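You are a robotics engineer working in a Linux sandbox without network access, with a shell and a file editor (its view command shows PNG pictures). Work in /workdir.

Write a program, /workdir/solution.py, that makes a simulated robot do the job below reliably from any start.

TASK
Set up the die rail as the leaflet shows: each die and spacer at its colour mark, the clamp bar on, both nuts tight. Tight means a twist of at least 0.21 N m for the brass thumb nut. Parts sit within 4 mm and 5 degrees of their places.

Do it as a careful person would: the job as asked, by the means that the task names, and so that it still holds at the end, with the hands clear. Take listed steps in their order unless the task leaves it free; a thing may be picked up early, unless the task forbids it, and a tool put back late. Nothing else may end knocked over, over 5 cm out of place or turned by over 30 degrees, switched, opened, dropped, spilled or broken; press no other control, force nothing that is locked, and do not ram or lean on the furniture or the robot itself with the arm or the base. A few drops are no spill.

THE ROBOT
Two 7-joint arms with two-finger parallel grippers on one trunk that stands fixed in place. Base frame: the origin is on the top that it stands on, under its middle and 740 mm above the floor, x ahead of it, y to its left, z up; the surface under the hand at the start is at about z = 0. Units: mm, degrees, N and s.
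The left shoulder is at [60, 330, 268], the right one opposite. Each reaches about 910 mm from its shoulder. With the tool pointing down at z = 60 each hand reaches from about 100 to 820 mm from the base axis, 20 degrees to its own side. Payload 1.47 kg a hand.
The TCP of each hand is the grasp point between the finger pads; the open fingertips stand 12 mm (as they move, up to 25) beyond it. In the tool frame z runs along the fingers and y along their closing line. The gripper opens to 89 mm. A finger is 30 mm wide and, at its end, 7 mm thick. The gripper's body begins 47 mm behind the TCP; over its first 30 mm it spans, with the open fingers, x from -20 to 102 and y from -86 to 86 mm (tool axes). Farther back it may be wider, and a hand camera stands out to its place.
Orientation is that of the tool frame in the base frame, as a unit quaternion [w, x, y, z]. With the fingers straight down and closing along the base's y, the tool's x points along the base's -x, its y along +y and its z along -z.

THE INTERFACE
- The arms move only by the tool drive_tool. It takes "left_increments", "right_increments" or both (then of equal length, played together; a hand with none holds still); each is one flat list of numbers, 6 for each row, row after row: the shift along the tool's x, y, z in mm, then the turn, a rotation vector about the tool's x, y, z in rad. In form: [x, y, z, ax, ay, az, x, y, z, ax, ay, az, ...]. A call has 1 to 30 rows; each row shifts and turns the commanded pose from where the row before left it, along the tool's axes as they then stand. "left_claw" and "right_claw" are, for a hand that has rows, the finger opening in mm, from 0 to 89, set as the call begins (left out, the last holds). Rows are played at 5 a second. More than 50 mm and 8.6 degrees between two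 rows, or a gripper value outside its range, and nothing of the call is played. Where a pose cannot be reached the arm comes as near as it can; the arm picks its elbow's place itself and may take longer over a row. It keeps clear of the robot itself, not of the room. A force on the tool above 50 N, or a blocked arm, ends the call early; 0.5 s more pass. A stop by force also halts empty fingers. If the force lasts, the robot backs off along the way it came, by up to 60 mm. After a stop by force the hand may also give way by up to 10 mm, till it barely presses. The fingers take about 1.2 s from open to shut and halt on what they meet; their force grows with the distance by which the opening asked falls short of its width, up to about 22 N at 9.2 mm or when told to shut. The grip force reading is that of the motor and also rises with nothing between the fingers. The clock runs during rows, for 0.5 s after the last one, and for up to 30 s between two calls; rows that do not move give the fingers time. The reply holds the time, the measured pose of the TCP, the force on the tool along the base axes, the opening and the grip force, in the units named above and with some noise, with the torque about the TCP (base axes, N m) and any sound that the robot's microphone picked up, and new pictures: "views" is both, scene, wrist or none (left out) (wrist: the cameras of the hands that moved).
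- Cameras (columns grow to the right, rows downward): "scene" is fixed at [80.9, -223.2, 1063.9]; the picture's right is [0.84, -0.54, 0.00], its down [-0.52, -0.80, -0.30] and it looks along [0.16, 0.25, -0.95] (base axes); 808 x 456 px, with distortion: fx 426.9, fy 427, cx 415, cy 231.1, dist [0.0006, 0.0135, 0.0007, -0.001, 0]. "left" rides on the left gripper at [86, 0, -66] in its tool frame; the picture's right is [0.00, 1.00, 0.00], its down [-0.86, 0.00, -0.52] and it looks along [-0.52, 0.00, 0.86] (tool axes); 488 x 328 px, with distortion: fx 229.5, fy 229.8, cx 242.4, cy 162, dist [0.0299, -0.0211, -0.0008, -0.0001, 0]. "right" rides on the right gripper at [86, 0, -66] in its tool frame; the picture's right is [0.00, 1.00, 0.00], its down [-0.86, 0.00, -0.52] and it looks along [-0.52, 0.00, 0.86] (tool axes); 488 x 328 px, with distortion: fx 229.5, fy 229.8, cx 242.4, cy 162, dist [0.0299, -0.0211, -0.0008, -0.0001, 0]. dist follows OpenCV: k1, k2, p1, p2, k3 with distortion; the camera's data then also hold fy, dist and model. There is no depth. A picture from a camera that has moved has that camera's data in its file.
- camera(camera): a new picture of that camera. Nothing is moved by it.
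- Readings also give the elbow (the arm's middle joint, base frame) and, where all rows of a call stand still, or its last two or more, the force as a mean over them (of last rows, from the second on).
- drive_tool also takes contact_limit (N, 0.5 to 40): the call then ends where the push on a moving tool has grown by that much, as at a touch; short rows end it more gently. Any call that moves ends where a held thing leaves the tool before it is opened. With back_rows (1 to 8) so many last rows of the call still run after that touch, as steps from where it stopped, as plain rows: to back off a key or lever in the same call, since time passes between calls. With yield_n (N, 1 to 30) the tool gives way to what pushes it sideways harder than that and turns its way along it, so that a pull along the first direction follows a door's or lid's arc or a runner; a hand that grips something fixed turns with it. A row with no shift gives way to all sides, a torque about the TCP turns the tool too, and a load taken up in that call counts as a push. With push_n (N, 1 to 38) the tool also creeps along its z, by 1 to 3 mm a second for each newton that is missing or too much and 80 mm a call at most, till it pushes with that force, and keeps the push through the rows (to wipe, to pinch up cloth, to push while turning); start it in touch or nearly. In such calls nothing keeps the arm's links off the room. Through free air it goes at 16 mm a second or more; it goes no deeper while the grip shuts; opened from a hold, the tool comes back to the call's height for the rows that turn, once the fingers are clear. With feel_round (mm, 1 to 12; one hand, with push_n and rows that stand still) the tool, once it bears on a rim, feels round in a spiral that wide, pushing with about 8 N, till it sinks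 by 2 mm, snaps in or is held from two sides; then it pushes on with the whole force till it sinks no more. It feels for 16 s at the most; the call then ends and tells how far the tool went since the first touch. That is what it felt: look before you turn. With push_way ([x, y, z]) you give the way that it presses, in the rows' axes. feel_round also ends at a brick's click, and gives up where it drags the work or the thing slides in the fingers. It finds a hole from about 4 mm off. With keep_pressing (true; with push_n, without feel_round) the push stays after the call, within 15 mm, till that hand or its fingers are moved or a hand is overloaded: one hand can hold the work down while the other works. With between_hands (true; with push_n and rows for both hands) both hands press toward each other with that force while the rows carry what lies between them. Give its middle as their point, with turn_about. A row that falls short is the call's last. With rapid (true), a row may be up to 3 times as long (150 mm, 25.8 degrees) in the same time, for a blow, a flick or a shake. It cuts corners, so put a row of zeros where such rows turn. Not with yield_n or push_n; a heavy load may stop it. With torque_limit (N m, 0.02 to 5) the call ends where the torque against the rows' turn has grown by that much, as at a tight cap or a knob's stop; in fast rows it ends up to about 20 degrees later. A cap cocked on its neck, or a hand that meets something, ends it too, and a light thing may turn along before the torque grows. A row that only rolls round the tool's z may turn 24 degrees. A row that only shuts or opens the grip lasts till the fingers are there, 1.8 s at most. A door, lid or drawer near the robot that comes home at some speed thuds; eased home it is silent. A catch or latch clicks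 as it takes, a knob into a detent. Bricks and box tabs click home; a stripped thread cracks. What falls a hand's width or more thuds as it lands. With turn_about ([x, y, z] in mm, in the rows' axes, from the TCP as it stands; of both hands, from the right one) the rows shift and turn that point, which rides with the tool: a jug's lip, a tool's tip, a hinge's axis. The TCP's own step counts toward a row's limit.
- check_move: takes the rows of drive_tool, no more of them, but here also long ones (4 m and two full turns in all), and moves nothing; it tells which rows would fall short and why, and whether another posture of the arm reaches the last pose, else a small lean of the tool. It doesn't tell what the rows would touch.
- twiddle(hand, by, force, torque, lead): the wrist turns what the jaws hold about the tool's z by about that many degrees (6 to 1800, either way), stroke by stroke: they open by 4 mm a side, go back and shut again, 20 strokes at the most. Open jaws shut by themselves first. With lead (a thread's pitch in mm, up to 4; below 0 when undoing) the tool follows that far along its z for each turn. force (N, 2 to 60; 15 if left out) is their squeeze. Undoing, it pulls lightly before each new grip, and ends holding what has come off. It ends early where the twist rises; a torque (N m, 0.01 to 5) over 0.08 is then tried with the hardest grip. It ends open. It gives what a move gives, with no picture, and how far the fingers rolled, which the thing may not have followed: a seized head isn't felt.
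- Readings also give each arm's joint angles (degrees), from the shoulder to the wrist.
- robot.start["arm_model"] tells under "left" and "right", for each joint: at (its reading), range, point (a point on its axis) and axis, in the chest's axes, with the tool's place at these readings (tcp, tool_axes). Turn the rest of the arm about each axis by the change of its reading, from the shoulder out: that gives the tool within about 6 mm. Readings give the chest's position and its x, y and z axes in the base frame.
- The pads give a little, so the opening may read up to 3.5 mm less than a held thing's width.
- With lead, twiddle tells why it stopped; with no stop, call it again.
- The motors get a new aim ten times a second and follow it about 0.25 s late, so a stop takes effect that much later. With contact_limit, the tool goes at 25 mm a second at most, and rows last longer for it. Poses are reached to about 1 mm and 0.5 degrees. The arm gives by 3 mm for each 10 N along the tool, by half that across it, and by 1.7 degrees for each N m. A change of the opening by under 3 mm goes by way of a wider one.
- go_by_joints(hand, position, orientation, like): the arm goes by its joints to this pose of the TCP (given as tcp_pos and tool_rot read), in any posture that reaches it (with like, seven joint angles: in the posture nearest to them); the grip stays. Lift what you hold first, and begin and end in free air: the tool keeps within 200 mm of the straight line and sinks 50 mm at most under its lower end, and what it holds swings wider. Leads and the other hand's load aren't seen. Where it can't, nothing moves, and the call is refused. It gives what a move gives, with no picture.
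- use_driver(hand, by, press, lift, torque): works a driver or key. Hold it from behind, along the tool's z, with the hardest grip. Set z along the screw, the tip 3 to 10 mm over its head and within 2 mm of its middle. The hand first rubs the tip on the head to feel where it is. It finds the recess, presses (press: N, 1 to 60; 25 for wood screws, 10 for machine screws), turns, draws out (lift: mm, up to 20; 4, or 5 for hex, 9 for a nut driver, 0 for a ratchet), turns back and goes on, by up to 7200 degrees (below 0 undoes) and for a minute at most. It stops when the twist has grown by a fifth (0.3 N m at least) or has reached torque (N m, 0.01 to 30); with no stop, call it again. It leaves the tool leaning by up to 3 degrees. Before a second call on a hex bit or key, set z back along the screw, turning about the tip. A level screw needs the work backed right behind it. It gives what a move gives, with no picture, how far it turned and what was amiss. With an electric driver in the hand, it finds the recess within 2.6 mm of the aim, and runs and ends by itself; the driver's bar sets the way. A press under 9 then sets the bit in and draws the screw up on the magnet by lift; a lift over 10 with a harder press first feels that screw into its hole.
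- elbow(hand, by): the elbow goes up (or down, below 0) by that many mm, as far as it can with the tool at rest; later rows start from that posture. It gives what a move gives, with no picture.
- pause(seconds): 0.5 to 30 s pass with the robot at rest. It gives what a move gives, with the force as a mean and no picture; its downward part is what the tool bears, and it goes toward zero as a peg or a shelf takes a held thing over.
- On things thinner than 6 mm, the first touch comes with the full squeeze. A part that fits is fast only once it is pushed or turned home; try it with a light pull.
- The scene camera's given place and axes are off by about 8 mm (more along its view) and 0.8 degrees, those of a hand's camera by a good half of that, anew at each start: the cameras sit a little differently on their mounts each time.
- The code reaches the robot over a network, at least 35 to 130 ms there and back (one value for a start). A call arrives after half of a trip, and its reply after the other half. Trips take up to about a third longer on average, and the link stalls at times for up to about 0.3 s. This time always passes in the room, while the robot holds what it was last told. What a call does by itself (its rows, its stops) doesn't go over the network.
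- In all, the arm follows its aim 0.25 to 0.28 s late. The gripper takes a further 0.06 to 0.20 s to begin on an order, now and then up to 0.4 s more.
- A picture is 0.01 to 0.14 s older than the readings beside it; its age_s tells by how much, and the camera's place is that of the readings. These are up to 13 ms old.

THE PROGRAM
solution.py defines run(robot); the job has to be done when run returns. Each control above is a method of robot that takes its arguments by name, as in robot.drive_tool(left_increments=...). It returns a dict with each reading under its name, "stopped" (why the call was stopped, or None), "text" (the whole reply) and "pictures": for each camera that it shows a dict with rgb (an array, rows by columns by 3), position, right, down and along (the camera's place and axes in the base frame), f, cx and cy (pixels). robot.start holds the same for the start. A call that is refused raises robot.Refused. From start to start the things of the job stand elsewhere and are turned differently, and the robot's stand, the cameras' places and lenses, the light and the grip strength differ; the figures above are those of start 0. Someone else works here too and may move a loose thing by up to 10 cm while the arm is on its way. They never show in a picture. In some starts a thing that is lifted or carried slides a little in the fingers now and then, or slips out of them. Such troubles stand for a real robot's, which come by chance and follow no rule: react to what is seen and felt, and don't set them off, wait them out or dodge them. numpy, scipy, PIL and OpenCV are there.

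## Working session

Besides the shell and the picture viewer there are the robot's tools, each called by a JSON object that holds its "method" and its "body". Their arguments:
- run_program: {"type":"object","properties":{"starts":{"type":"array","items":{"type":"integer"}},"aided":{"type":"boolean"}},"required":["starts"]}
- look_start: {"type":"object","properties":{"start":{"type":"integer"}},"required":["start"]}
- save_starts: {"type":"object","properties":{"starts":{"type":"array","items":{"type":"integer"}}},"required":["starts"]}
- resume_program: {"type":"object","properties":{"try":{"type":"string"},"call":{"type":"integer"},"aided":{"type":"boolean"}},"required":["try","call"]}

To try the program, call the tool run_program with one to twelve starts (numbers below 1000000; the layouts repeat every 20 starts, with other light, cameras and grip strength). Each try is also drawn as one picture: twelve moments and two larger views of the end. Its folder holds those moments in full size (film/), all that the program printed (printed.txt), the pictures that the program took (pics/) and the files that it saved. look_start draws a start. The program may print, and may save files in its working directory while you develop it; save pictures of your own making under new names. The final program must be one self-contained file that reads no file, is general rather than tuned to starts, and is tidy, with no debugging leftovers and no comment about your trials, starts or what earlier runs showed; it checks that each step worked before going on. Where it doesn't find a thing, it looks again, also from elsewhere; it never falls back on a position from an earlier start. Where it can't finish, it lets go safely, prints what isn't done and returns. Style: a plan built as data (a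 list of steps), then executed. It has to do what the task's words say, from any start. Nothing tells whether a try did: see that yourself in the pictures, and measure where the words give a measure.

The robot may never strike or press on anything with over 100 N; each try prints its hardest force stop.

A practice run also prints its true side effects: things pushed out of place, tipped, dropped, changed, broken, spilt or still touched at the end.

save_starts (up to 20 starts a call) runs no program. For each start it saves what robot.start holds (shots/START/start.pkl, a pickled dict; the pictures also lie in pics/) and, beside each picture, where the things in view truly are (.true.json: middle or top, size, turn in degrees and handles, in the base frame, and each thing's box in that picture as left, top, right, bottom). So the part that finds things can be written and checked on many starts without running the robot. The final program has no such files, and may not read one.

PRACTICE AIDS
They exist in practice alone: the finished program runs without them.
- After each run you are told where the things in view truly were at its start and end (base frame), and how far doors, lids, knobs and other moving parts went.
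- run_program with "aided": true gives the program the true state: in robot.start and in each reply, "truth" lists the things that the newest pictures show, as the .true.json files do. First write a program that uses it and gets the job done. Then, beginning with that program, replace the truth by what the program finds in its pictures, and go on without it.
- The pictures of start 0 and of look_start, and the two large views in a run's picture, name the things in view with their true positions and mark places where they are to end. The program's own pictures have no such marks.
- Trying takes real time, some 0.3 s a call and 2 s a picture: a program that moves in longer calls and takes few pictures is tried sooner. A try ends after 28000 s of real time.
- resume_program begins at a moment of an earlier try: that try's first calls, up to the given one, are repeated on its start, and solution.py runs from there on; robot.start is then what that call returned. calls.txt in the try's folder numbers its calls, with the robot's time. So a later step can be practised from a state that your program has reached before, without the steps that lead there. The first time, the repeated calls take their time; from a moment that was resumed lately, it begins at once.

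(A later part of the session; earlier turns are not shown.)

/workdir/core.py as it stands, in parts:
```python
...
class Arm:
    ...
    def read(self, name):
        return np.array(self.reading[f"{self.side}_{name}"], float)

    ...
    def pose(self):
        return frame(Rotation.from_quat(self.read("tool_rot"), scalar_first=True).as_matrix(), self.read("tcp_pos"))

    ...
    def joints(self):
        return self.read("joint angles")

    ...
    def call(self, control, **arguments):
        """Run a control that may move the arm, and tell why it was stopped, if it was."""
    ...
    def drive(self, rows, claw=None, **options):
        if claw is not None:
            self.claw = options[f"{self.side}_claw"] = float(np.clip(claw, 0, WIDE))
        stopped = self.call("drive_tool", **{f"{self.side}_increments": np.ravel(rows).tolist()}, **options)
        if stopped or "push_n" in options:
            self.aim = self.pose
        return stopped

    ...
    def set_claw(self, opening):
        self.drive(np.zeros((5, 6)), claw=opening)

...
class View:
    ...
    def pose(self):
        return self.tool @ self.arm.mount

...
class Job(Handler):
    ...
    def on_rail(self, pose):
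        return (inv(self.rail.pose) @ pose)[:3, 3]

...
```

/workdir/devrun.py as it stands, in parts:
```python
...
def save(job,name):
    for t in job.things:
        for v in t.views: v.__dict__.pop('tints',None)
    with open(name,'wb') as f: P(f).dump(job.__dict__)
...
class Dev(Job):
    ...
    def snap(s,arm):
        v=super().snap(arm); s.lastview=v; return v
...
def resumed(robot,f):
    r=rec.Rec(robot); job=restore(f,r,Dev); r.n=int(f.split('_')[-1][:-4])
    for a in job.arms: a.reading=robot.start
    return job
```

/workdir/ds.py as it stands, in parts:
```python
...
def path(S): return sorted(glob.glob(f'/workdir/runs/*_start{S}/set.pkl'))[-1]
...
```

View /workdir/view/a.png

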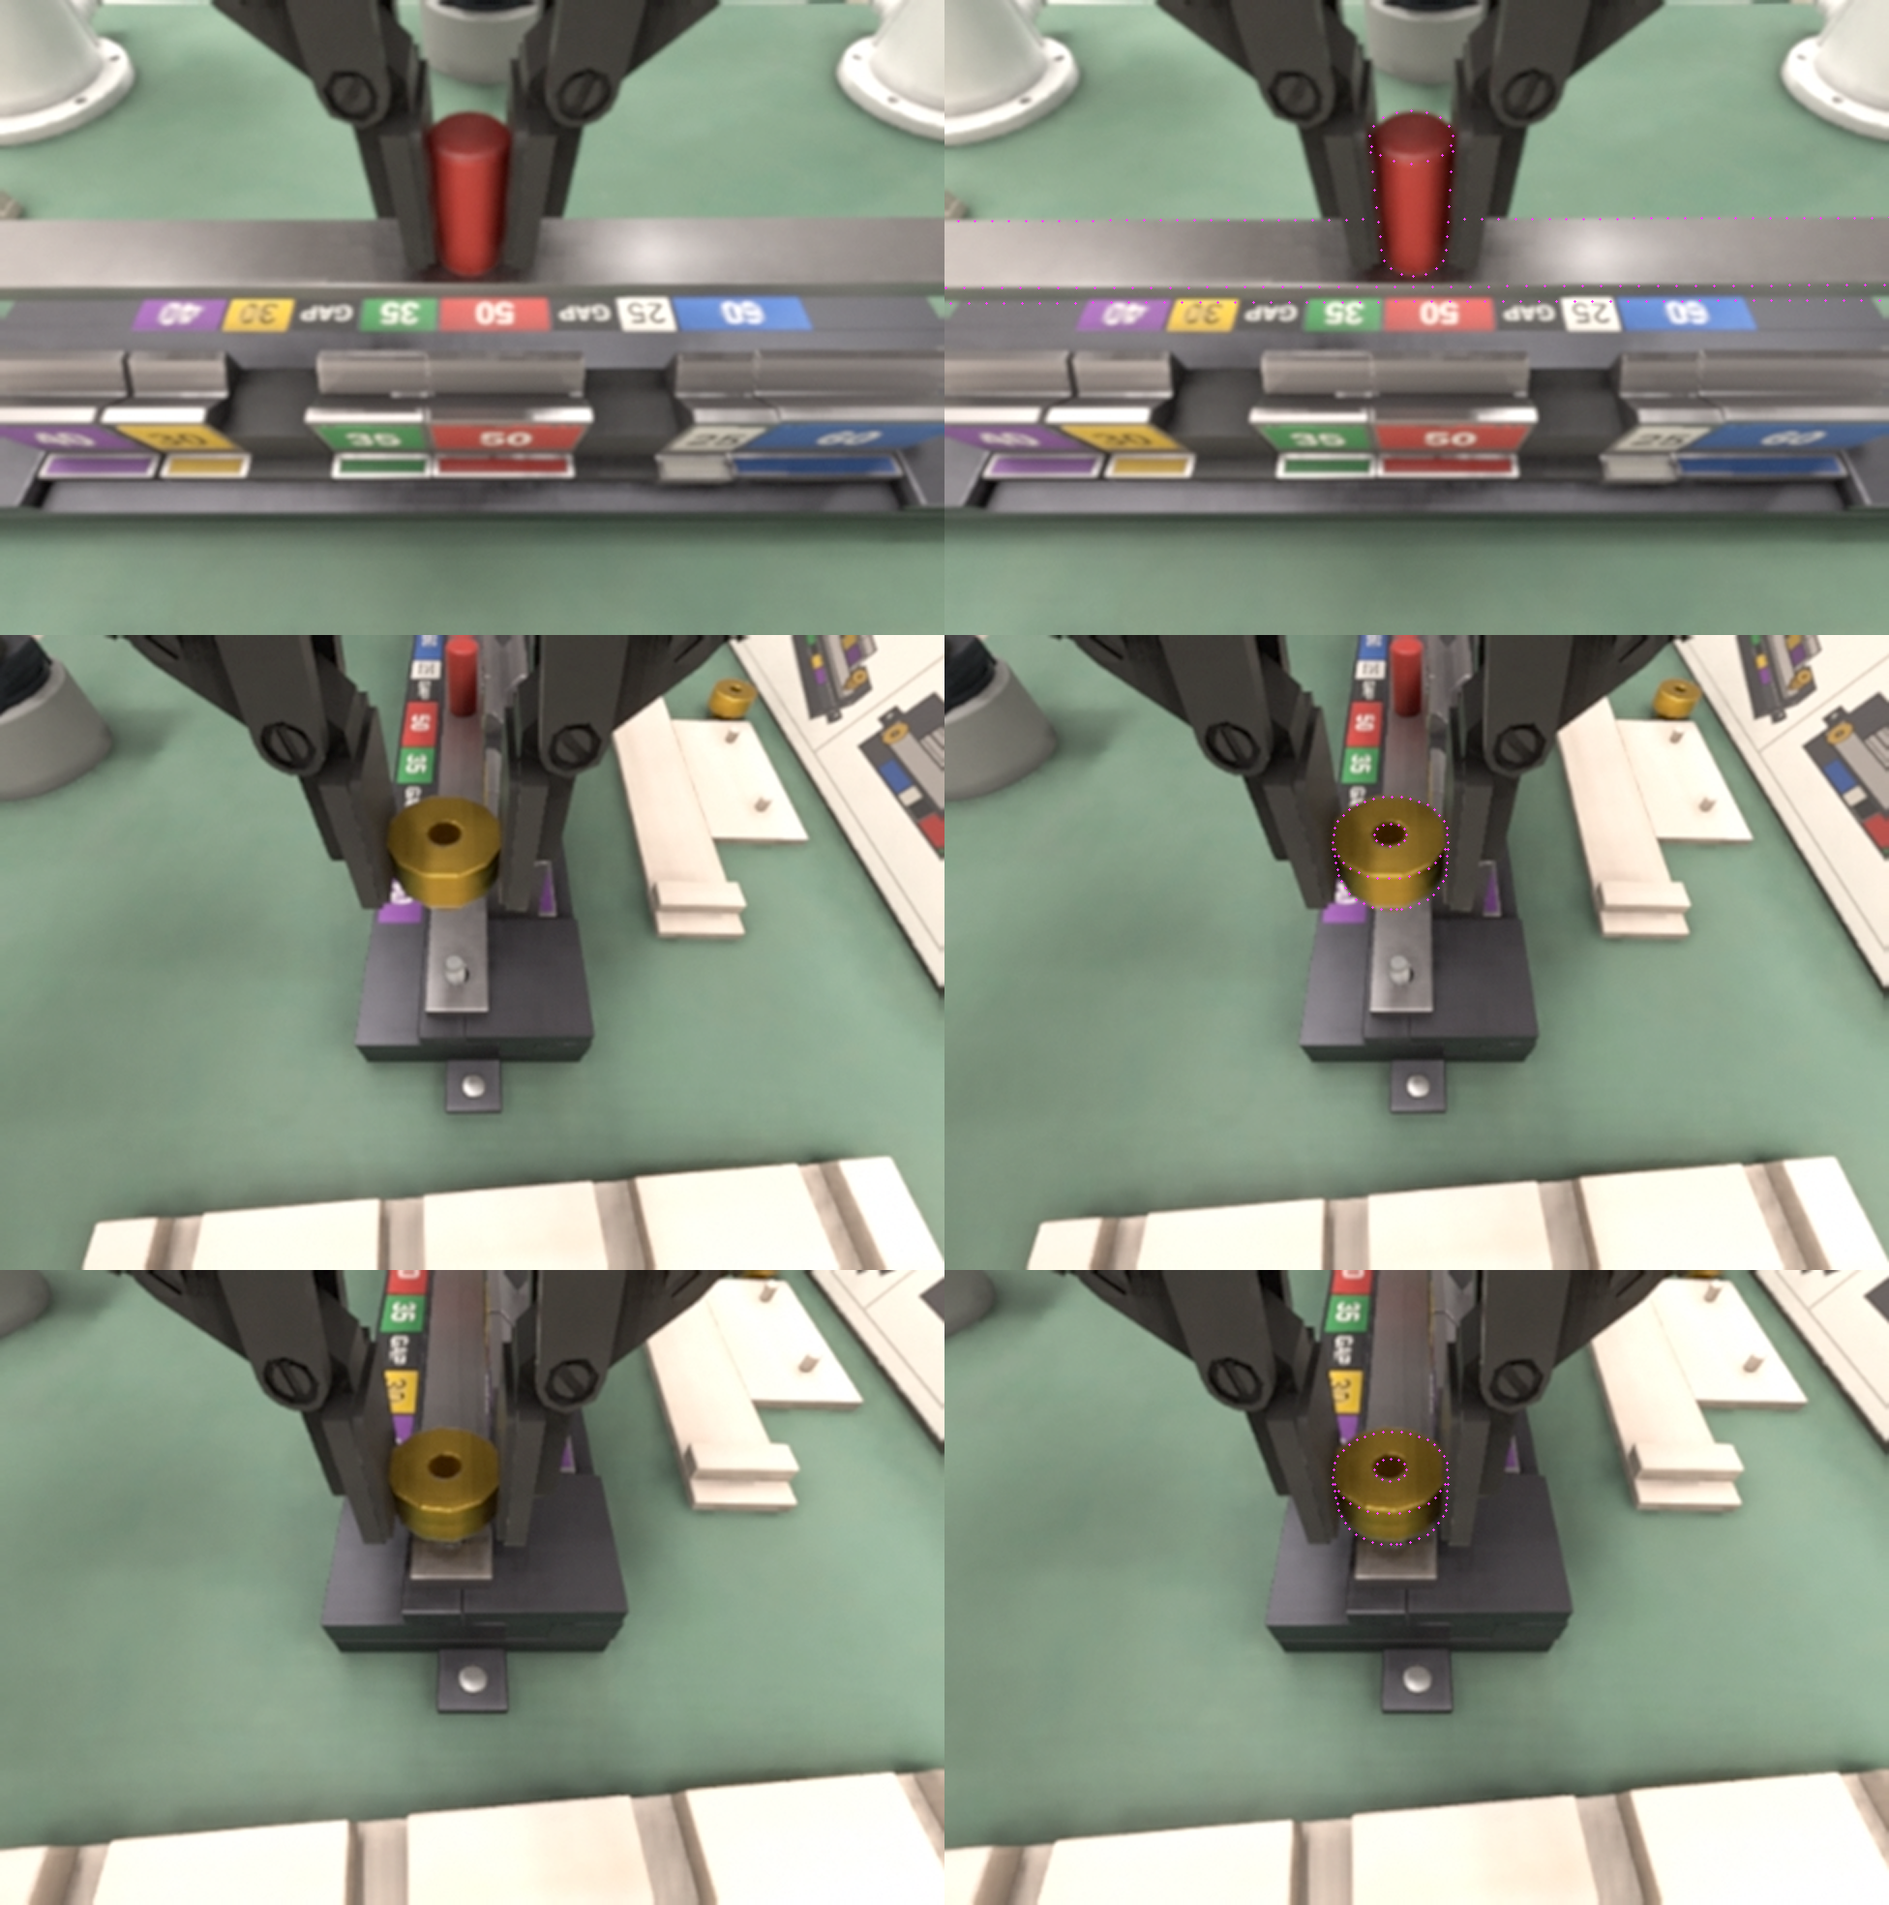

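```bash
cd /workdir && cat > solution.py <<'E'
import sys; sys.path.insert(0,'/workdir')
from devrun import *
def run(robot):
    job=resumed(robot,'/workdir/runs/018_start0/ck_272.pkl'); way=job.way; arm=way.arm
    def show(tag):
        t=min([t for t in job.r.truth if 'nut' in t['name']],key=lambda t:norm(arm.pose[:3,3]-t['centre']))
        print('%-5s'%tag,job.on_rail(arm.pose@arm.hold).round(1),'j7',arm.joints[6],arm.read('torque'),t['yaw'],t['foot_top_z'],'t',arm.reading['t'],arm.opening,str(arm.reading['stopped'])[:150])
    def extra(): print('   ',[l for l in arm.reading['text'].split('\n') if not l.startswith(('left','right','chest','t:'))],[k for k in arm.reading if not k.startswith(('left','right','chest'))])
    for k in range(3):
        arm.call('twiddle',hand=arm.side,by=1800,lead=1.25,torque=0.3); show('twid'); extra()
        if arm.reading['stopped'] or arm.reading.get('fingers rolled',0)<1700: break
    job.snap(arm); show('pic'); arm.aim=arm.pose; save(job,'ck_%d.pkl'%job.r.n)
    arm.set_claw(0); show('shut')
    for k in range(2):
        arm.drive([[0,0,0,0,0,np.radians(1.)]]*25,torque_limit=0.3); show('turn'); extra()
        arm.call('pause',seconds=.5); show('rest')
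    arm.set_claw(40); job.snap(arm); show('open')
E
```

```text
(no output)
```

{"method": "resume_program", "body": {"try": "018_start0", "call": 272, "aided": true}}

```text
start 0: the program ran to its end; ended at 827 s after 9 calls; force stops 0; side effects: none; picture: runs/019_start0/film.png
truly, at the start (base frame, mm): green-marked die middle [136.0, 125.0, 26.0], turned 169.0 degrees; gap spacer middle [302.0, 349.0, 30.0], turned -94.0 degrees; purple-marked die middle [377.0, 343.0, 36.0], turned -94.0 degrees; white-marked die middle [446.0, 220.0, 26.0], turned -54.0 degrees; yellow-marked die middle [308.0, -404.0, 26.0], turned 15.0 degrees; blue-marked die middle [285.0, -309.0, 36.0], turned -86.0 degrees; gap spacer middle [459.0, -400.0, 20.0], turned -177.0 degrees; red-marked die middle [562.0, -326.0, 26.0], turned -180.0 degrees; clamp bar middle [429.0, -23.0, 36.0], turned -92.0 degrees; brass thumb nut middle [496.0, 48.0, 11.0], turned 37.0 degrees; brass thumb nut middle [495.0, -133.0, 11.0], turned -1.0 degrees; bar rest middle [458.0, -24.0, 8.0], turned -92.0 degrees; leaflet middle [629.0, -10.0, 133.0], turned -90.0 degrees; die block middle [322.0, -307.0, 10.0], turned -86.0 degrees; die block middle [339.0, 346.0, 10.0], turned -94.0 degrees
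truly, at the end (base frame, mm): green-marked die middle [325.0, -41.0, 40.0], turned 90.0 degrees; gap spacer middle [325.0, 41.0, 34.0], turned -90.0 degrees; purple-marked die middle [325.0, -141.0, 40.0], turned -90.0 degrees; white-marked die middle [325.0, 69.0, 40.0], turned -90.0 degrees; yellow-marked die middle [325.0, -104.0, 40.0], turned 90.0 degrees; blue-marked die middle [325.0, 111.0, 40.0], turned -90.0 degrees; gap spacer middle [325.0, -74.0, 34.0], turned -90.0 degrees; red-marked die middle [325.0, 1.0, 40.0], turned -90.0 degrees; clamp bar middle [300.0, -11.0, 54.0], turned -90.0 degrees; brass thumb nut middle [496.0, 48.0, 11.0], turned 37.0 degrees; brass thumb nut middle [300.0, -197.0, 51.0], turned -34.0 degrees; die block middle [322.0, -307.0, 10.0], turned -86.0 degrees; bar rest middle [458.0, -24.0, 8.0], turned -92.0 degrees; leaflet middle [629.0, -10.0, 133.0], turned -90.0 degrees
twid  [186.9 -25.4  42. ] j7 -160.2 [ 0.    0.01 -0.01] -3.0 [40.0, 62.0] t 807.5 42.5 None
    ['fingers rolled: 1060.0', 'strokes: 7'] ['stopped', 'text', 't', 'fingers rolled', 'strokes', 'truth', 'pictures']
pic   [186.9 -25.4  42.1] j7 -160.2 [0.03 0.02 0.03] -3.0 [40.0, 62.0] t 808.3 42.5 None
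shut  [186.9 -25.3  42. ] j7 -160.2 [-0.04 -0.01  0.  ] -3.0 [40.0, 62.0] t 810.6 27.8 None
turn  [186.8 -25.2  42. ] j7 -175.5 [ 0.09 -0.06  0.03] -28.0 [40.0, 62.0] t 816.2 27.8 None
    [] ['stopped', 'text', 't', 'truth', 'pictures']
rest  [186.8 -25.2  42. ] j7 -175.5 [0.04 0.01 0.02] -28.0 [40.0, 62.0] t 817.2 27.8 None
turn  [186.8 -24.8  41.9] j7 -175.5 [-0.28  0.07 -0.05] -34.0 [40.0, 62.0] t 822.8 28.0 None
    [] ['stopped', 'text', 't', 'truth', 'pictures']
rest  [186.8 -24.7  41.9] j7 -175.5 [-0.3   0.03  0.02] -34.0 [40.0, 62.0] t 823.9 28.0 None
open  [186.8 -24.6  41.9] j7 -175.6 [0.   0.01 0.02] -34.0 [40.0, 62.0] t 826.9 40.3 None
```

```bash
cd /workdir && cat > solution.py <<'E'
import sys; sys.path.insert(0,'/workdir')
from devrun import *
def run(robot):
    job=resumed(robot,'/workdir/runs/019_start0/ck_274.pkl'); way=job.way; arm=way.arm
    def show(tag):
        t=min([t for t in job.r.truth if 'nut' in t['name']],key=lambda t:norm(arm.pose[:3,3]-t['centre']))
        print('%-5s'%tag,job.on_rail(arm.pose@arm.hold).round(1),'j7',arm.joints[6],arm.read('torque'),t['yaw'],t['foot_top_z'],'t',arm.reading['t'],arm.opening,str(arm.reading['stopped'])[:250])
    def extra(): print('   ',[l for l in arm.reading['text'].split('\n') if not l.startswith(('left','right','chest','t:','stopped'))])
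    for k in range(3):
        arm.call('twiddle',hand=arm.side,by=720,lead=1.25,torque=0.3); show('twid'); extra()
        if arm.reading['stopped']: break
    job.snap(arm); show('pic'); arm.aim=arm.pose; save(job,'ck_%d.pkl'%job.r.n)
    arm.drive([[0,0,0,0,0,np.radians(-10.)]]*6); show('back')
    arm.set_claw(0); show('shut')
    for k in range(2):
        arm.drive([[0,0,0,0,0,np.radians(.5)]]*25,torque_limit=0.3); show('turn'); extra()
        arm.call('pause',seconds=.5); show('rest')
    arm.set_claw(40); job.snap(arm); show('open')
E
ls runs/019_start0/ck*
```

```text
runs/019_start0/ck_274.pkl
```

{"method": "resume_program", "body": {"try": "019_start0", "call": 274, "aided": true}}

```text
start 0: the program ran to its end; ended at 872 s after 10 calls; force stops 0; side effects: none; picture: runs/020_start0/film.png
truly, at the start (base frame, mm): green-marked die middle [136.0, 125.0, 26.0], turned 169.0 degrees; gap spacer middle [302.0, 349.0, 30.0], turned -94.0 degrees; purple-marked die middle [377.0, 343.0, 36.0], turned -94.0 degrees; white-marked die middle [446.0, 220.0, 26.0], turned -54.0 degrees; yellow-marked die middle [308.0, -404.0, 26.0], turned 15.0 degrees; blue-marked die middle [285.0, -309.0, 36.0], turned -86.0 degrees; gap spacer middle [459.0, -400.0, 20.0], turned -177.0 degrees; red-marked die middle [562.0, -326.0, 26.0], turned -180.0 degrees; clamp bar middle [429.0, -23.0, 36.0], turned -92.0 degrees; brass thumb nut middle [496.0, 48.0, 11.0], turned 37.0 degrees; brass thumb nut middle [495.0, -133.0, 11.0], turned -1.0 degrees; bar rest middle [458.0, -24.0, 8.0], turned -92.0 degrees; leaflet middle [629.0, -10.0, 133.0], turned -90.0 degrees; die block middle [322.0, -307.0, 10.0], turned -86.0 degrees; die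 block middle [339.0, 346.0, 10.0], turned -94.0 degrees
truly, at the end (base frame, mm): green-marked die middle [325.0, -41.0, 40.0], turned 90.0 degrees; gap spacer middle [325.0, 41.0, 34.0], turned -90.0 degrees; purple-marked die middle [325.0, -141.0, 40.0], turned -90.0 degrees; yellow-marked die middle [325.0, -104.0, 40.0], turned 90.0 degrees; gap spacer middle [325.0, -74.0, 34.0], turned -90.0 degrees; red-marked die middle [325.0, 1.0, 40.0], turned -90.0 degrees; clamp bar middle [300.0, -11.0, 54.0], turned -90.0 degrees; brass thumb nut middle [496.0, 48.0, 11.0], turned 37.0 degrees; brass thumb nut middle [299.0, -197.0, 50.0], turned -41.0 degrees; die block middle [322.0, -307.0, 10.0], turned -86.0 degrees; bar rest middle [458.0, -24.0, 8.0], turned -92.0 degrees; leaflet middle [629.0, -10.0, 133.0], turned -90.0 degrees
twid  [187.5 -25.2  41. ] j7 9.6 [ 0.    0.01 -0.01] -41.0 [39.0, 61.0] t 854.2 42.5 the twist at the wrist rose to the torque asked for
    ['fingers rolled: 402.0', 'strokes: 5']
pic   [187.5 -25.2  41. ] j7 9.6 [0.03 0.02 0.03] -41.0 [39.0, 61.0] t 855.0 42.5 None
back  [187.  -24.5  40.4] j7 64.4 [0.03 0.   0.  ] -41.0 [39.0, 61.0] t 857.1 42.5 None
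shut  [187.6 -24.9  41.3] j7 64.4 [-0.07 -0.02  0.06] -41.0 [39.0, 61.0] t 859.1 29.6 None
turn  [187.4 -25.5  41.1] j7 53.0 [ 0.   -0.04 -0.13] -41.0 [39.0, 61.0] t 864.7 28.1 None
    []
rest  [187.3 -25.5  41.1] j7 53.0 [0.   0.02 0.  ] -41.0 [39.0, 61.0] t 865.8 28.1 None
turn  [187.5 -25.1  41.2] j7 51.4 [-0.05  0.02  0.16] -41.0 [39.0, 61.0] t 868.0 27.9 stopped in row 6 (left hand): the torque grew by the amount asked; the commanded pose is now the measured one
    []
rest  [187.5 -25.2  41.2] j7 51.4 [ 0.07 -0.04  0.09] -41.0 [39.0, 61.0] t 869.1 27.9 None
open  [187.5 -25.2  41.1] j7 51.4 [-0.03 -0.03  0.02] -41.0 [39.0, 61.0] t 871.8 40.5 None
```

```bash
cd /workdir && ls runs/020_start0/ck*; cat > solution.py <<'E'
import sys; sys.path.insert(0,'/workdir')
from devrun import *
def run(robot):
    job=resumed(robot,'/workdir/runs/020_start0/ck_276.pkl'); way=job.way; arm=way.arm
    def show(tag):
        t=min([t for t in job.r.truth if 'nut' in t['name']],key=lambda t:norm(arm.pose[:3,3]-t['centre']))
        print('%-5s'%tag,'j7',arm.joints[6],arm.read('torque')[2],t['yaw'],t['foot_top_z'],arm.opening,str(arm.reading['stopped'] or '')[:80],[l for l in arm.reading['text'].split('\n') if not l.startswith(('left','right','chest','t:','stopped')) and 'pic' not in l][:3])
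    arm.set_claw(0); show('shut')
    for k in range(14):
        arm.drive([[0,0,0,0,0,np.radians(.5)]]*3+[[0]*6]*3,views='wrist'); show('turn')
    arm.set_claw(42)
    for tq in .4,.5:
        arm.call('twiddle',hand=arm.side,by=90,lead=1.25,torque=tq); show('twid'); job.snap(arm); show('pic')
E
```

```text
runs/020_start0/ck_276.pkl
```

{"method": "resume_program", "body": {"try": "020_start0", "call": 276, "aided": true}}

```text
start 0: the program ran to its end; ended at 923 s after 20 calls; force stops 0; side effects: dr purple is still touched; picture: runs/021_start0/film.png
truly, at the start (base frame, mm): green-marked die middle [136.0, 125.0, 26.0], turned 169.0 degrees; gap spacer middle [302.0, 349.0, 30.0], turned -94.0 degrees; purple-marked die middle [377.0, 343.0, 36.0], turned -94.0 degrees; white-marked die middle [446.0, 220.0, 26.0], turned -54.0 degrees; yellow-marked die middle [308.0, -404.0, 26.0], turned 15.0 degrees; blue-marked die middle [285.0, -309.0, 36.0], turned -86.0 degrees; gap spacer middle [459.0, -400.0, 20.0], turned -177.0 degrees; red-marked die middle [562.0, -326.0, 26.0], turned -180.0 degrees; clamp bar middle [429.0, -23.0, 36.0], turned -92.0 degrees; brass thumb nut middle [496.0, 48.0, 11.0], turned 37.0 degrees; brass thumb nut middle [495.0, -133.0, 11.0], turned -1.0 degrees; bar rest middle [458.0, -24.0, 8.0], turned -92.0 degrees; leaflet middle [629.0, -10.0, 133.0], turned -90.0 degrees; die block middle [322.0, -307.0, 10.0], turned -86.0 degrees; die block middle [339.0, 346.0, 10.0], turned -94.0 degrees
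truly, at the end (base frame, mm): green-marked die middle [325.0, -41.0, 40.0], turned 90.0 degrees; gap spacer middle [325.0, 41.0, 34.0], turned -90.0 degrees; purple-marked die middle [325.0, -141.0, 40.0], turned -90.0 degrees; white-marked die middle [325.0, 69.0, 40.0], turned -90.0 degrees; yellow-marked die middle [325.0, -104.0, 40.0], turned 90.0 degrees; blue-marked die middle [325.0, 111.0, 40.0], turned -90.0 degrees; gap spacer middle [325.0, -74.0, 34.0], turned -90.0 degrees; red-marked die middle [325.0, 1.0, 40.0], turned -90.0 degrees; clamp bar middle [300.0, -11.0, 54.0], turned -90.0 degrees; brass thumb nut middle [496.0, 48.0, 11.0], turned 37.0 degrees; brass thumb nut middle [299.0, -197.0, 50.0], turned -46.0 degrees; die block middle [322.0, -307.0, 10.0], turned -86.0 degrees; bar rest middle [458.0, -24.0, 8.0], turned -92.0 degrees; leaflet middle [629.0, -10.0, 133.0], turned -90.0 degrees
shut  j7 9.6 -0.01 -41.0 [39.0, 61.0] 27.7  []
turn  j7 8.7 0.31 -42.0 [39.0, 61.0] 27.7  []
turn  j7 7.2 0.23 -42.0 [39.0, 61.0] 27.7  []
turn  j7 5.9 0.28 -43.0 [39.0, 61.0] 28.4  []
turn  j7 4.3 0.29 -43.0 [39.0, 61.0] 28.4  []
turn  j7 3.1 0.25 -44.0 [39.0, 61.0] 28.8  []
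turn  j7 1.6 0.22 -44.0 [39.0, 61.0] 28.8  []
turn  j7 0.1 0.26 -44.0 [39.0, 61.0] 29.0  []
turn  j7 -1.0 0.24 -44.0 [39.0, 61.0] 29.0  []
turn  j7 -2.6 0.28 -45.0 [39.0, 61.0] 29.0  []
turn  j7 -3.8 0.24 -45.0 [39.0, 61.0] 29.7  []
turn  j7 -5.3 0.21 -45.0 [39.0, 61.0] 29.7  []
turn  j7 -6.7 0.14 -45.0 [39.0, 61.0] 29.7  []
turn  j7 -8.0 0.12 -45.0 [39.0, 61.0] 29.7  []
turn  j7 -9.4 0.17 -45.0 [39.0, 61.0] 29.7  []
twid  j7 -91.3 -0.03 -46.0 [39.0, 61.0] 45.3  ['fingers rolled: 90.0', 'strokes: 2']
pic   j7 -91.3 -0.01 -46.0 [39.0, 61.0] 45.3  []
twid  j7 -118.8 -0.01 -46.0 [39.0, 61.0] 88.7  ['fingers rolled: 90.0', 'strokes: 2']
pic   j7 -118.8 -0.01 -46.0 [39.0, 61.0] 88.7  []
```

```bash
cd /workdir; ls; wc -l src/*; cat build.py; cat src/a_shapes.py
```

```text
__pycache__
build.py
cal0.pkl
cal1.pkl
cal17.pkl
collect.py
core.py
dev.py
devrun.py
ds.py
fake.py
geo.py
kin.py
lay.py
mont.py
pics
probe.npy
rec.py
runs
shots
show.sh
solution.py
src
start0
t1.py
t10.py
t11.py
t12.py
t13.py
t14.py
t15.py
t16.py
t17.py
t18.py
t2.py
t3.py
t4.py
t5.py
t6.py
t7.py
t8.py
t9.py
tmp
view
  313 src/a_shapes.py
  203 src/b_arms.py
  112 src/c_motion.py
  265 src/d_views.py
  174 src/e_match.py
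  166 src/f_scene.py
  159 src/g_grips.py
   89 src/h_hands.py
   71 src/i_job.py
 1552 total
import glob,sys
def source():
    return "\n\n".join(open(f).read() for f in sorted(glob.glob('/workdir/src/[a-z]_*.py')))
if __name__=='__main__':
    s=source(); open('/workdir/core.py','w').write(s)
    if 'final' in sys.argv: open('/workdir/solution.py','w').write(s)
    print(len(s.splitlines()),'lines; longest',max(map(len,s.splitlines())))
"""Set up the die rail: seat six dies and two spacers, lay the clamp bar on, tighten both nuts.

The hand cameras are calibrated on the rail's colour marks. Every thing is then found by matching
its known shape in several pictures, and grips and paths are checked against those shapes.
Units are mm, degrees and N; a pose is a 4 x 4 matrix in the base frame.
"""
import itertools
from dataclasses import dataclass, field, replace
from functools import cached_property, lru_cache

import cv2
import numpy as np
from numpy.linalg import inv, norm
from scipy.optimize import least_squares
from scipy.spatial.transform import Rotation


class Trouble(Exception):
    """A step did not work as planned; it may be tried again."""


# ---------------------------------------------------------------- poses

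X, Y, Z = np.eye(3)


def unit(vectors):
    return vectors / (norm(vectors, axis=-1, keepdims=True) + 1e-12)


def grid(*axes):
    return np.stack(np.meshgrid(*axes, indexing="ij"), -1).reshape(-1, len(axes)).astype(float)


def frame(axes=np.eye(3), origin=(0, 0, 0)):
    axes, origin = np.asarray(axes, float), np.asarray(origin, float)
    pose = np.zeros(np.broadcast_shapes(axes.shape[:-2], origin.shape[:-1]) + (4, 4))
    pose[..., :3, :3], pose[..., :3, 3], pose[..., 3, 3] = axes, origin, 1
    return pose


def shift(*origin):
    return frame(origin=origin if len(origin) == 3 else origin[0])


def spin(vectors):
    """The rotation matrices of rotation vectors in degrees."""
    angle = np.radians(norm(vectors, axis=-1))[..., None, None]
    cross = np.cross(np.eye(3), unit(vectors)[..., None, :])
    return np.eye(3) + np.sin(angle) * cross + (1 - np.cos(angle)) * cross @ cross


def turn(axis, degrees):
    return frame(spin(np.asarray(degrees, float)[..., None] * axis))


def twist(pose):
    """The rotation vector of a pose, in degrees."""
    return np.degrees(Rotation.from_matrix(pose[..., :3, :3]).as_rotvec())


def apply(pose, points):
    return points @ np.swapaxes(pose[..., :3, :3], -1, -2) + (
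        pose[..., None, :3, 3] if np.ndim(points) > 1 else pose[..., :3, 3])


def nudge(pose, steps, pivot):
    """The pose turned about a point by steps[:3] (degrees) and shifted by steps[3:]."""
    axes = spin(steps[..., :3])
    return frame(axes, pivot + steps[..., 3:] - (axes @ pivot[..., None])[..., 0]) @ pose


def difference(start, end):
    """The steps that nudge one pose onto another, about its origin."""
    return np.r_[twist(end @ inv(start)), end[:3, 3] - start[:3, 3]]


def lean(pose):
    """The angle between a pose's z axis and the vertical, in degrees."""
    return np.degrees(np.arccos(np.clip(pose[..., 2, 2], -1, 1)))


# ---------------------------------------------------------------- shapes

DIRECTIONS = (turn(Z, 137.508 * np.arange(200)) @ turn(Y, np.degrees(np.arccos(np.linspace(-1, 1, 200)))))[:, :3, 2]


class Solid:
    """A convex outline drawn out along an axis. A thin one is a label on another solid."""

    def __init__(self, outline, low, high, material, axis=2):
        outline = np.array(outline, float)
        order = np.argsort([a for a in range(3) if a != axis] + [axis])
        self.rims = [np.c_[outline, np.full(len(outline), h)][:, order] for h in sorted((low, high))]
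        self.corners = np.vstack(self.rims)
        self.low, self.high = self.corners.min(0), self.corners.max(0)
        way = np.eye(3)[axis]
        walls = unit(np.cross(np.roll(self.rims[0], -1, 0) - self.rims[0], way))
        walls *= np.sign(walls[0] @ (self.rims[0][0] - self.corners.mean(0)))
        self.normals = np.vstack([walls, -way, way])
        self.offsets = (self.normals @ self.corners.T).max(1)
        self.material = material
        self.thin = (self.high - self.low).min() < 0.5

    def distance(self, points):
        """Below zero inside; outside, never more than the true distance."""
        gap = (self.normals @ points.T - self.offsets[:, None]).max(0)
        return np.where(gap > 0, np.maximum(gap, norm(points - points.clip(self.low, self.high), axis=1)), gap)

    def cast(self, eye, rays):
        """After how many of their lengths the rays meet the solid."""
        slope = (self.normals @ rays.T).astype(np.float32) + 1e-9
        crossing = (self.offsets - self.normals @ eye).astype(np.float32)[:, None] / slope
        enter, leave = np.where(slope < 0, crossing, 0).max(0), np.where(slope > 0, crossing, np.inf).min(0)
        return np.where((enter > 0) & (enter < leave), enter, np.inf)

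    def edges(self):
        """Each edge's two ends and the normals of the faces that meet there."""
        count = len(self.rims[0])
        for i in range(count):
            yield self.rims[0][i], self.rims[1][i], self.normals[(i - 1) % count], self.normals[i]
            for side, rim in enumerate(self.rims):
                yield rim[i], rim[(i + 1) % count], self.normals[i], self.normals[count + side]

    def patches(self, spacing):
        """Points spread over the faces, with their normals and areas."""
        for normal, offset in zip(self.normals, self.offsets):
            corners = self.corners[abs(self.corners @ normal - offset) < 1e-6]
            first = unit(corners[1] - corners[0])
            axes = np.array([first, np.cross(normal, first)])
            low, size = (corners @ axes.T).min(0), np.ptp(corners @ axes.T, axis=0)
            if size.min() > 0.5:
                counts = np.maximum(1, np.round(size / spacing)).astype(int)
                cells = low + grid(*[(np.arange(n) + 0.5) / n for n in counts]) * size
                points = cells @ axes + normal * offset
                yield points[self.distance(points) < 1e-6], normal, np.prod(size / counts)

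    def cloud(self, spacing):
        """Points on the edges and faces, for collision tests."""
        edges = [np.linspace(start, end, 2 + int(norm(end - start) / spacing))[1:-1] for start, end, *_ in self.edges()]
        return np.vstack([self.corners] + edges + [points for points, *_ in self.patches(1.6 * spacing)])


def box(x0, x1, y0, y1, z0, z1, material):
    return Solid([(x0, y0), (x1, y0), (x1, y1), (x0, y1)], z0, z1, material)


def peg(x, y, radius, z0, z1, material, sides=12):
    angles = (np.arange(sides) + 0.5) * 2 * np.pi / sides
    return Solid(np.c_[x + radius * np.cos(angles), y + radius * np.sin(angles)], z0, z1, material)


class Shape:
    """A rigid shape, the attitudes in which it rests, and the turns that leave it looking the same."""

    def __init__(self, solids, spacing, rests=(np.eye(4),), twins=1, margin=0.0):
        self.solids, self.spacing, self.margin = solids, spacing, margin
        self.thick = [solid for solid in solids if not solid.thin]
        self.corners = np.vstack([solid.corners for solid in solids])
        self.hull = box(*np.c_[self.corners.min(0), self.corners.max(0)].ravel(), "any")
        self.middle = self.hull.corners.mean(0)
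        self.radius = norm(self.corners - self.middle, axis=1).max()
        self.rests = np.array([self.grounded(rest) for rest in rests])
        self.twins = turn(Z, np.arange(twins) * 360 / twins)

    def grounded(self, attitude):
        """The pose with this attitude that stands on the table, its middle over the origin."""
        return shift(*-apply(attitude, self.middle)[:2], -apply(attitude, self.corners)[:, 2].min()) @ attitude

    def distance(self, points, cap=25.0):
        low, high = points.min(0) - cap, points.max(0) + cap
        near = [solid for solid in self.thick if (solid.low < high).all() and (solid.high > low).all()]
        return np.min([np.full(len(points), cap)] + [solid.distance(points) for solid in near], axis=0)

    def hides(self, points, eye):
        rays = points + 0.5 * unit(eye - points) - eye
        return np.min([solid.cast(eye, rays) for solid in self.thick], axis=0) < 1

    @cached_property
    def cloud(self):
        return np.vstack([solid.cloud(self.spacing) for solid in self.thick])

    @cached_property
    def skin(self):
        """Points, normals, areas and materials of the outer faces."""
        rows, materials = [], []
        for solid in self.solids:
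            for points, normal, area in solid.patches(self.spacing):
                bare = np.all([other.distance(points + 0.05 * normal) > 0 for other in self.solids], axis=0)
                rows += [np.r_[point, normal, area] for point in points[bare]]
                materials += [solid.material] * int(bare.sum())
        rows = np.array(rows)
        return rows[:, :3], rows[:, 3:6], rows[:, 6], np.array(materials)

    @cached_property
    def outline(self):
        """Points, directions, the two face normals and lengths of the pieces of real edges."""
        rows = []
        for solid in self.solids:
            for start, end, one, two in solid.edges():
                length = norm(end - start)
                if length < 0.5:
                    continue
                count = max(1, round(length / (0.7 * self.spacing)))
                points = start + np.outer((np.arange(count) + 0.5) / count, end - start)
                filled = sum(self.distance(points + 0.1 * unit(a * one + b * two)) < 0
                             for a in (-1, 1) for b in (-1, 1))
                keep = filled == 0 if solid.thin else filled % 2 == 1
                rows += [np.r_[point, (end - start) / length, one, two, length / count] for point in points[keep]]
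        rows = np.array(rows)
        return rows[:, :3], rows[:, 3:6], rows[:, 6:9], rows[:, 9:12], rows[:, 12]

    def seen_edges(self, eye):
        """Which edge pieces show from an eye in the shape's frame; blunt ones only at the outline."""
        points, _, one, two, _ = self.outline
        sharp = (one * two).sum(1) < 0.75
        rim = ((eye - points) * one).sum(1) * ((eye - points) * two).sum(1) < 0
        return (sharp | rim) & ~self.hides(points, eye)

    @cached_property
    def sights(self):
        """Which skin points and edge pieces show from each of the DIRECTIONS."""
        eyes = self.middle + DIRECTIONS * (170 + self.radius)
        return (np.array([~self.hides(self.skin[0], eye) for eye in eyes]),
                np.array([self.seen_edges(eye) for eye in eyes]))


BODY, FLANGE, TANG, SHOULDER = 12.0, 20.0, 10.0, 18.0   # a die's half widths; its flange's foot and top
DIE_TOP, SPACER_TOP = 52.0, 40.0
NUT_HEAD, NUT_TOP = 10.0, 22.0
BAR_TOP, KNOB_TOP, KNOB = 7.0, 43.0, 8.8
SEAT, WALL, STUD_TOP = 24.0, 32.0, 50.0                 # heights on the rail
STOP, STUD_X, STUD_Y, MARK_Y = 153.4, 187.0, -25.1, -52.7

ROW = [("blue", 60), ("white", 25), ("black", 30), ("red", 50),
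       ("green", 35), ("black", 30), ("yellow", 30), ("purple", 40)]
MARKS = [sum(length + 0.25 for _, length in ROW[:i]) + ROW[i][1] / 2 - 150.875 for i in range(len(ROW))]


@lru_cache(None)
def die_shape(colour, length):
    """A die or, if black, a spacer: x along the rail, z up from the foot of its tang."""
    half = length / 2
    metal = "black" if colour == "black" else "steel"
    solids = [Solid([(-5, 0), (5, 0), (6.7, 2.5), (6.7, TANG), (-6.7, TANG), (-6.7, 2.5)], -half, half, metal, 0),
              box(-half, half, -FLANGE, FLANGE, TANG, SHOULDER, metal)]
    if colour == "black":
        solids.append(box(-half, half, -BODY, BODY, SHOULDER, SPACER_TOP, metal))
    else:
        solids.append(box(-half, half, -BODY, BODY, SHOULDER, 44, metal))
        for s in (-1, 1):
            solids += [Solid([(0, 44), (s * BODY, 44), (s * BODY, DIE_TOP), (s * 8, DIE_TOP)], -half, half, metal, 0),
                       box(2 - half, half - 2, s * BODY, s * (BODY + 0.2), 26, 48, colour),
                       box(1.5 - half, half - 1.5, s * 13, s * 19.2, SHOULDER, SHOULDER + 0.2, colour)]
    side = 110.0 if colour == "black" else 103.2
    return Shape(solids, 5.0, [np.eye(4), turn(X, 33.7), turn(X, side), turn(Y, 90), turn(X, 180)], twins=2)


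NUT = Shape([peg(0, 0, 7.2, 0, NUT_HEAD, "brass"), peg(0, 0, 15, NUT_HEAD, NUT_TOP, "brass"),
             peg(0, 0, 4.2, NUT_TOP, NUT_TOP + 0.1, "brass")], 3.5, turn(X, [0, 55, 90, 180]), twins=12)
BAR = Shape([box(-203, 203, -12, 12, 0, BAR_TOP, "steel"), peg(0, 0, KNOB, BAR_TOP, KNOB_TOP, "red", 16)]
            + [peg(s * STUD_X, 0, 4.8, BAR_TOP, BAR_TOP + 0.1, "any") for s in (-1, 1)], 7.0, twins=2)
RAIL = Shape([box(-210, 210, -65.3, 30, 0, 12, "rail"), box(-210, 210, -65.3, -7.8, 12, SEAT, "rail"),
              box(-210, 210, 7.8, 30, 12, SEAT, "rail"), box(-210, 210, -40, -21.5, SEAT, WALL, "rail")]
             + [solid for s in (-1, 1) for solid in (
                 box(s * STOP, s * 210, -7.8, 7.8, 12, SEAT, "rail"),
                 box(s * STOP, s * 210, -21.5, 30, SEAT, 31, "rail"),
                 box(s * 210, s * 232, -29, -6, 0, 4, "rail"), peg(s * 221, -17.6, 5, 4, 7, "steel"),
                 peg(s * STUD_X, STUD_Y, 4, WALL, STUD_TOP, "steel"))]
             + [box(x - length / 2 + 0.8, x + length / 2 - 0.8, MARK_Y - 10.1, MARK_Y + 10.1, SEAT, SEAT + 0.2,
                    "any" if colour == "black" else colour) for (colour, length), x in zip(ROW, MARKS)], 6.0)
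BLOCK = Shape([box(-36, 36, -140, 140, 0, 9, "wood")] + [box(-36, 36, low, high, 9, 20, "wood") for low, high in (
    (-140, -120), (-105, -45), (-30, 30), (45, 105), (120, 140))], 12.0, twins=2)
REST = Shape([box(-130, 130, -51, -7, 0, 6, "wood"), box(-60, 60, -7, 51, 0, 6, "wood")]
             + [box(s * 102, s * 118, -51, -7, 6, 14, "wood") for s in (-1, 1)], 10.0)
LEAFLET = Shape([Solid([(3, 0), (0, 2), (184, 264), (187, 262)], -210, 210, "paper", 0),
                 Solid([(3, 0), (187, 262), (187, 0)], -165, 165, "any", 0)], 20.0, margin=6.0)
TRUNK = Shape([peg(0, 0, 52, 0, 60, "any"), box(-125, 55, -35, 35, 60, 105, "any"),
               Solid([(40, 105), (-25, 105), (-275, 900), (-215, 900)], -28, 28, "any", 1)]
              + [peg(60, y, radius, 0, top, "any") for y in (-330, 330) for radius, top in ((67, 15), (56, 230))]
              + [box(-60, 10, y - 25, y + 25, 0, 80, "any") for y in (-330, 330)], 20.0)
LOW_THINGS = Shape([box(-100, 900, -900, 900, 0, 72, "any")], 50.0)
TALL_THINGS = Shape([Solid([(460, 0), (650, 275), (900, 275), (900, 0)], -900, 900, "any", 1)], 50.0)


@dataclass(eq=False)
class Thing:
    name: str
    shape: Shape
    pose: np.ndarray = None     # None while its place is not known
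    views: tuple = ()           # close pictures that show it at this place
    fitted: bool = False        # it has been put on the rail

    @property
    def middle(self):
        return apply(self.pose, self.shape.middle)


def clearance(things, points, radii=0.0, cap=25.0):
    """For each set of balls (the last axis but one), its distance from the things, up to the cap."""
    flat = points.reshape(-1, 3)
    radii = np.broadcast_to(radii, points.shape[:-1]).ravel()
    result = np.full(len(flat), cap)
    x, y, z = np.ascontiguousarray(flat.T)
    for thing in things:
        reach = cap + radii.max() + thing.shape.margin
        corners = apply(thing.pose, thing.shape.hull.corners)
        (x0, y0, _), (x1, y1, z1) = corners.min(0) - reach, corners.max(0) + reach
        near = np.flatnonzero((z < z1) & (x > x0) & (x < x1) & (y > y0) & (y < y1))
        if len(near):
            gap = thing.shape.distance(apply(inv(thing.pose), flat[near]), reach) - radii[near] - thing.shape.margin
            result[near] = np.minimum(result[near], gap)
    return result.reshape(points.shape[:-1]).min(-1)
```

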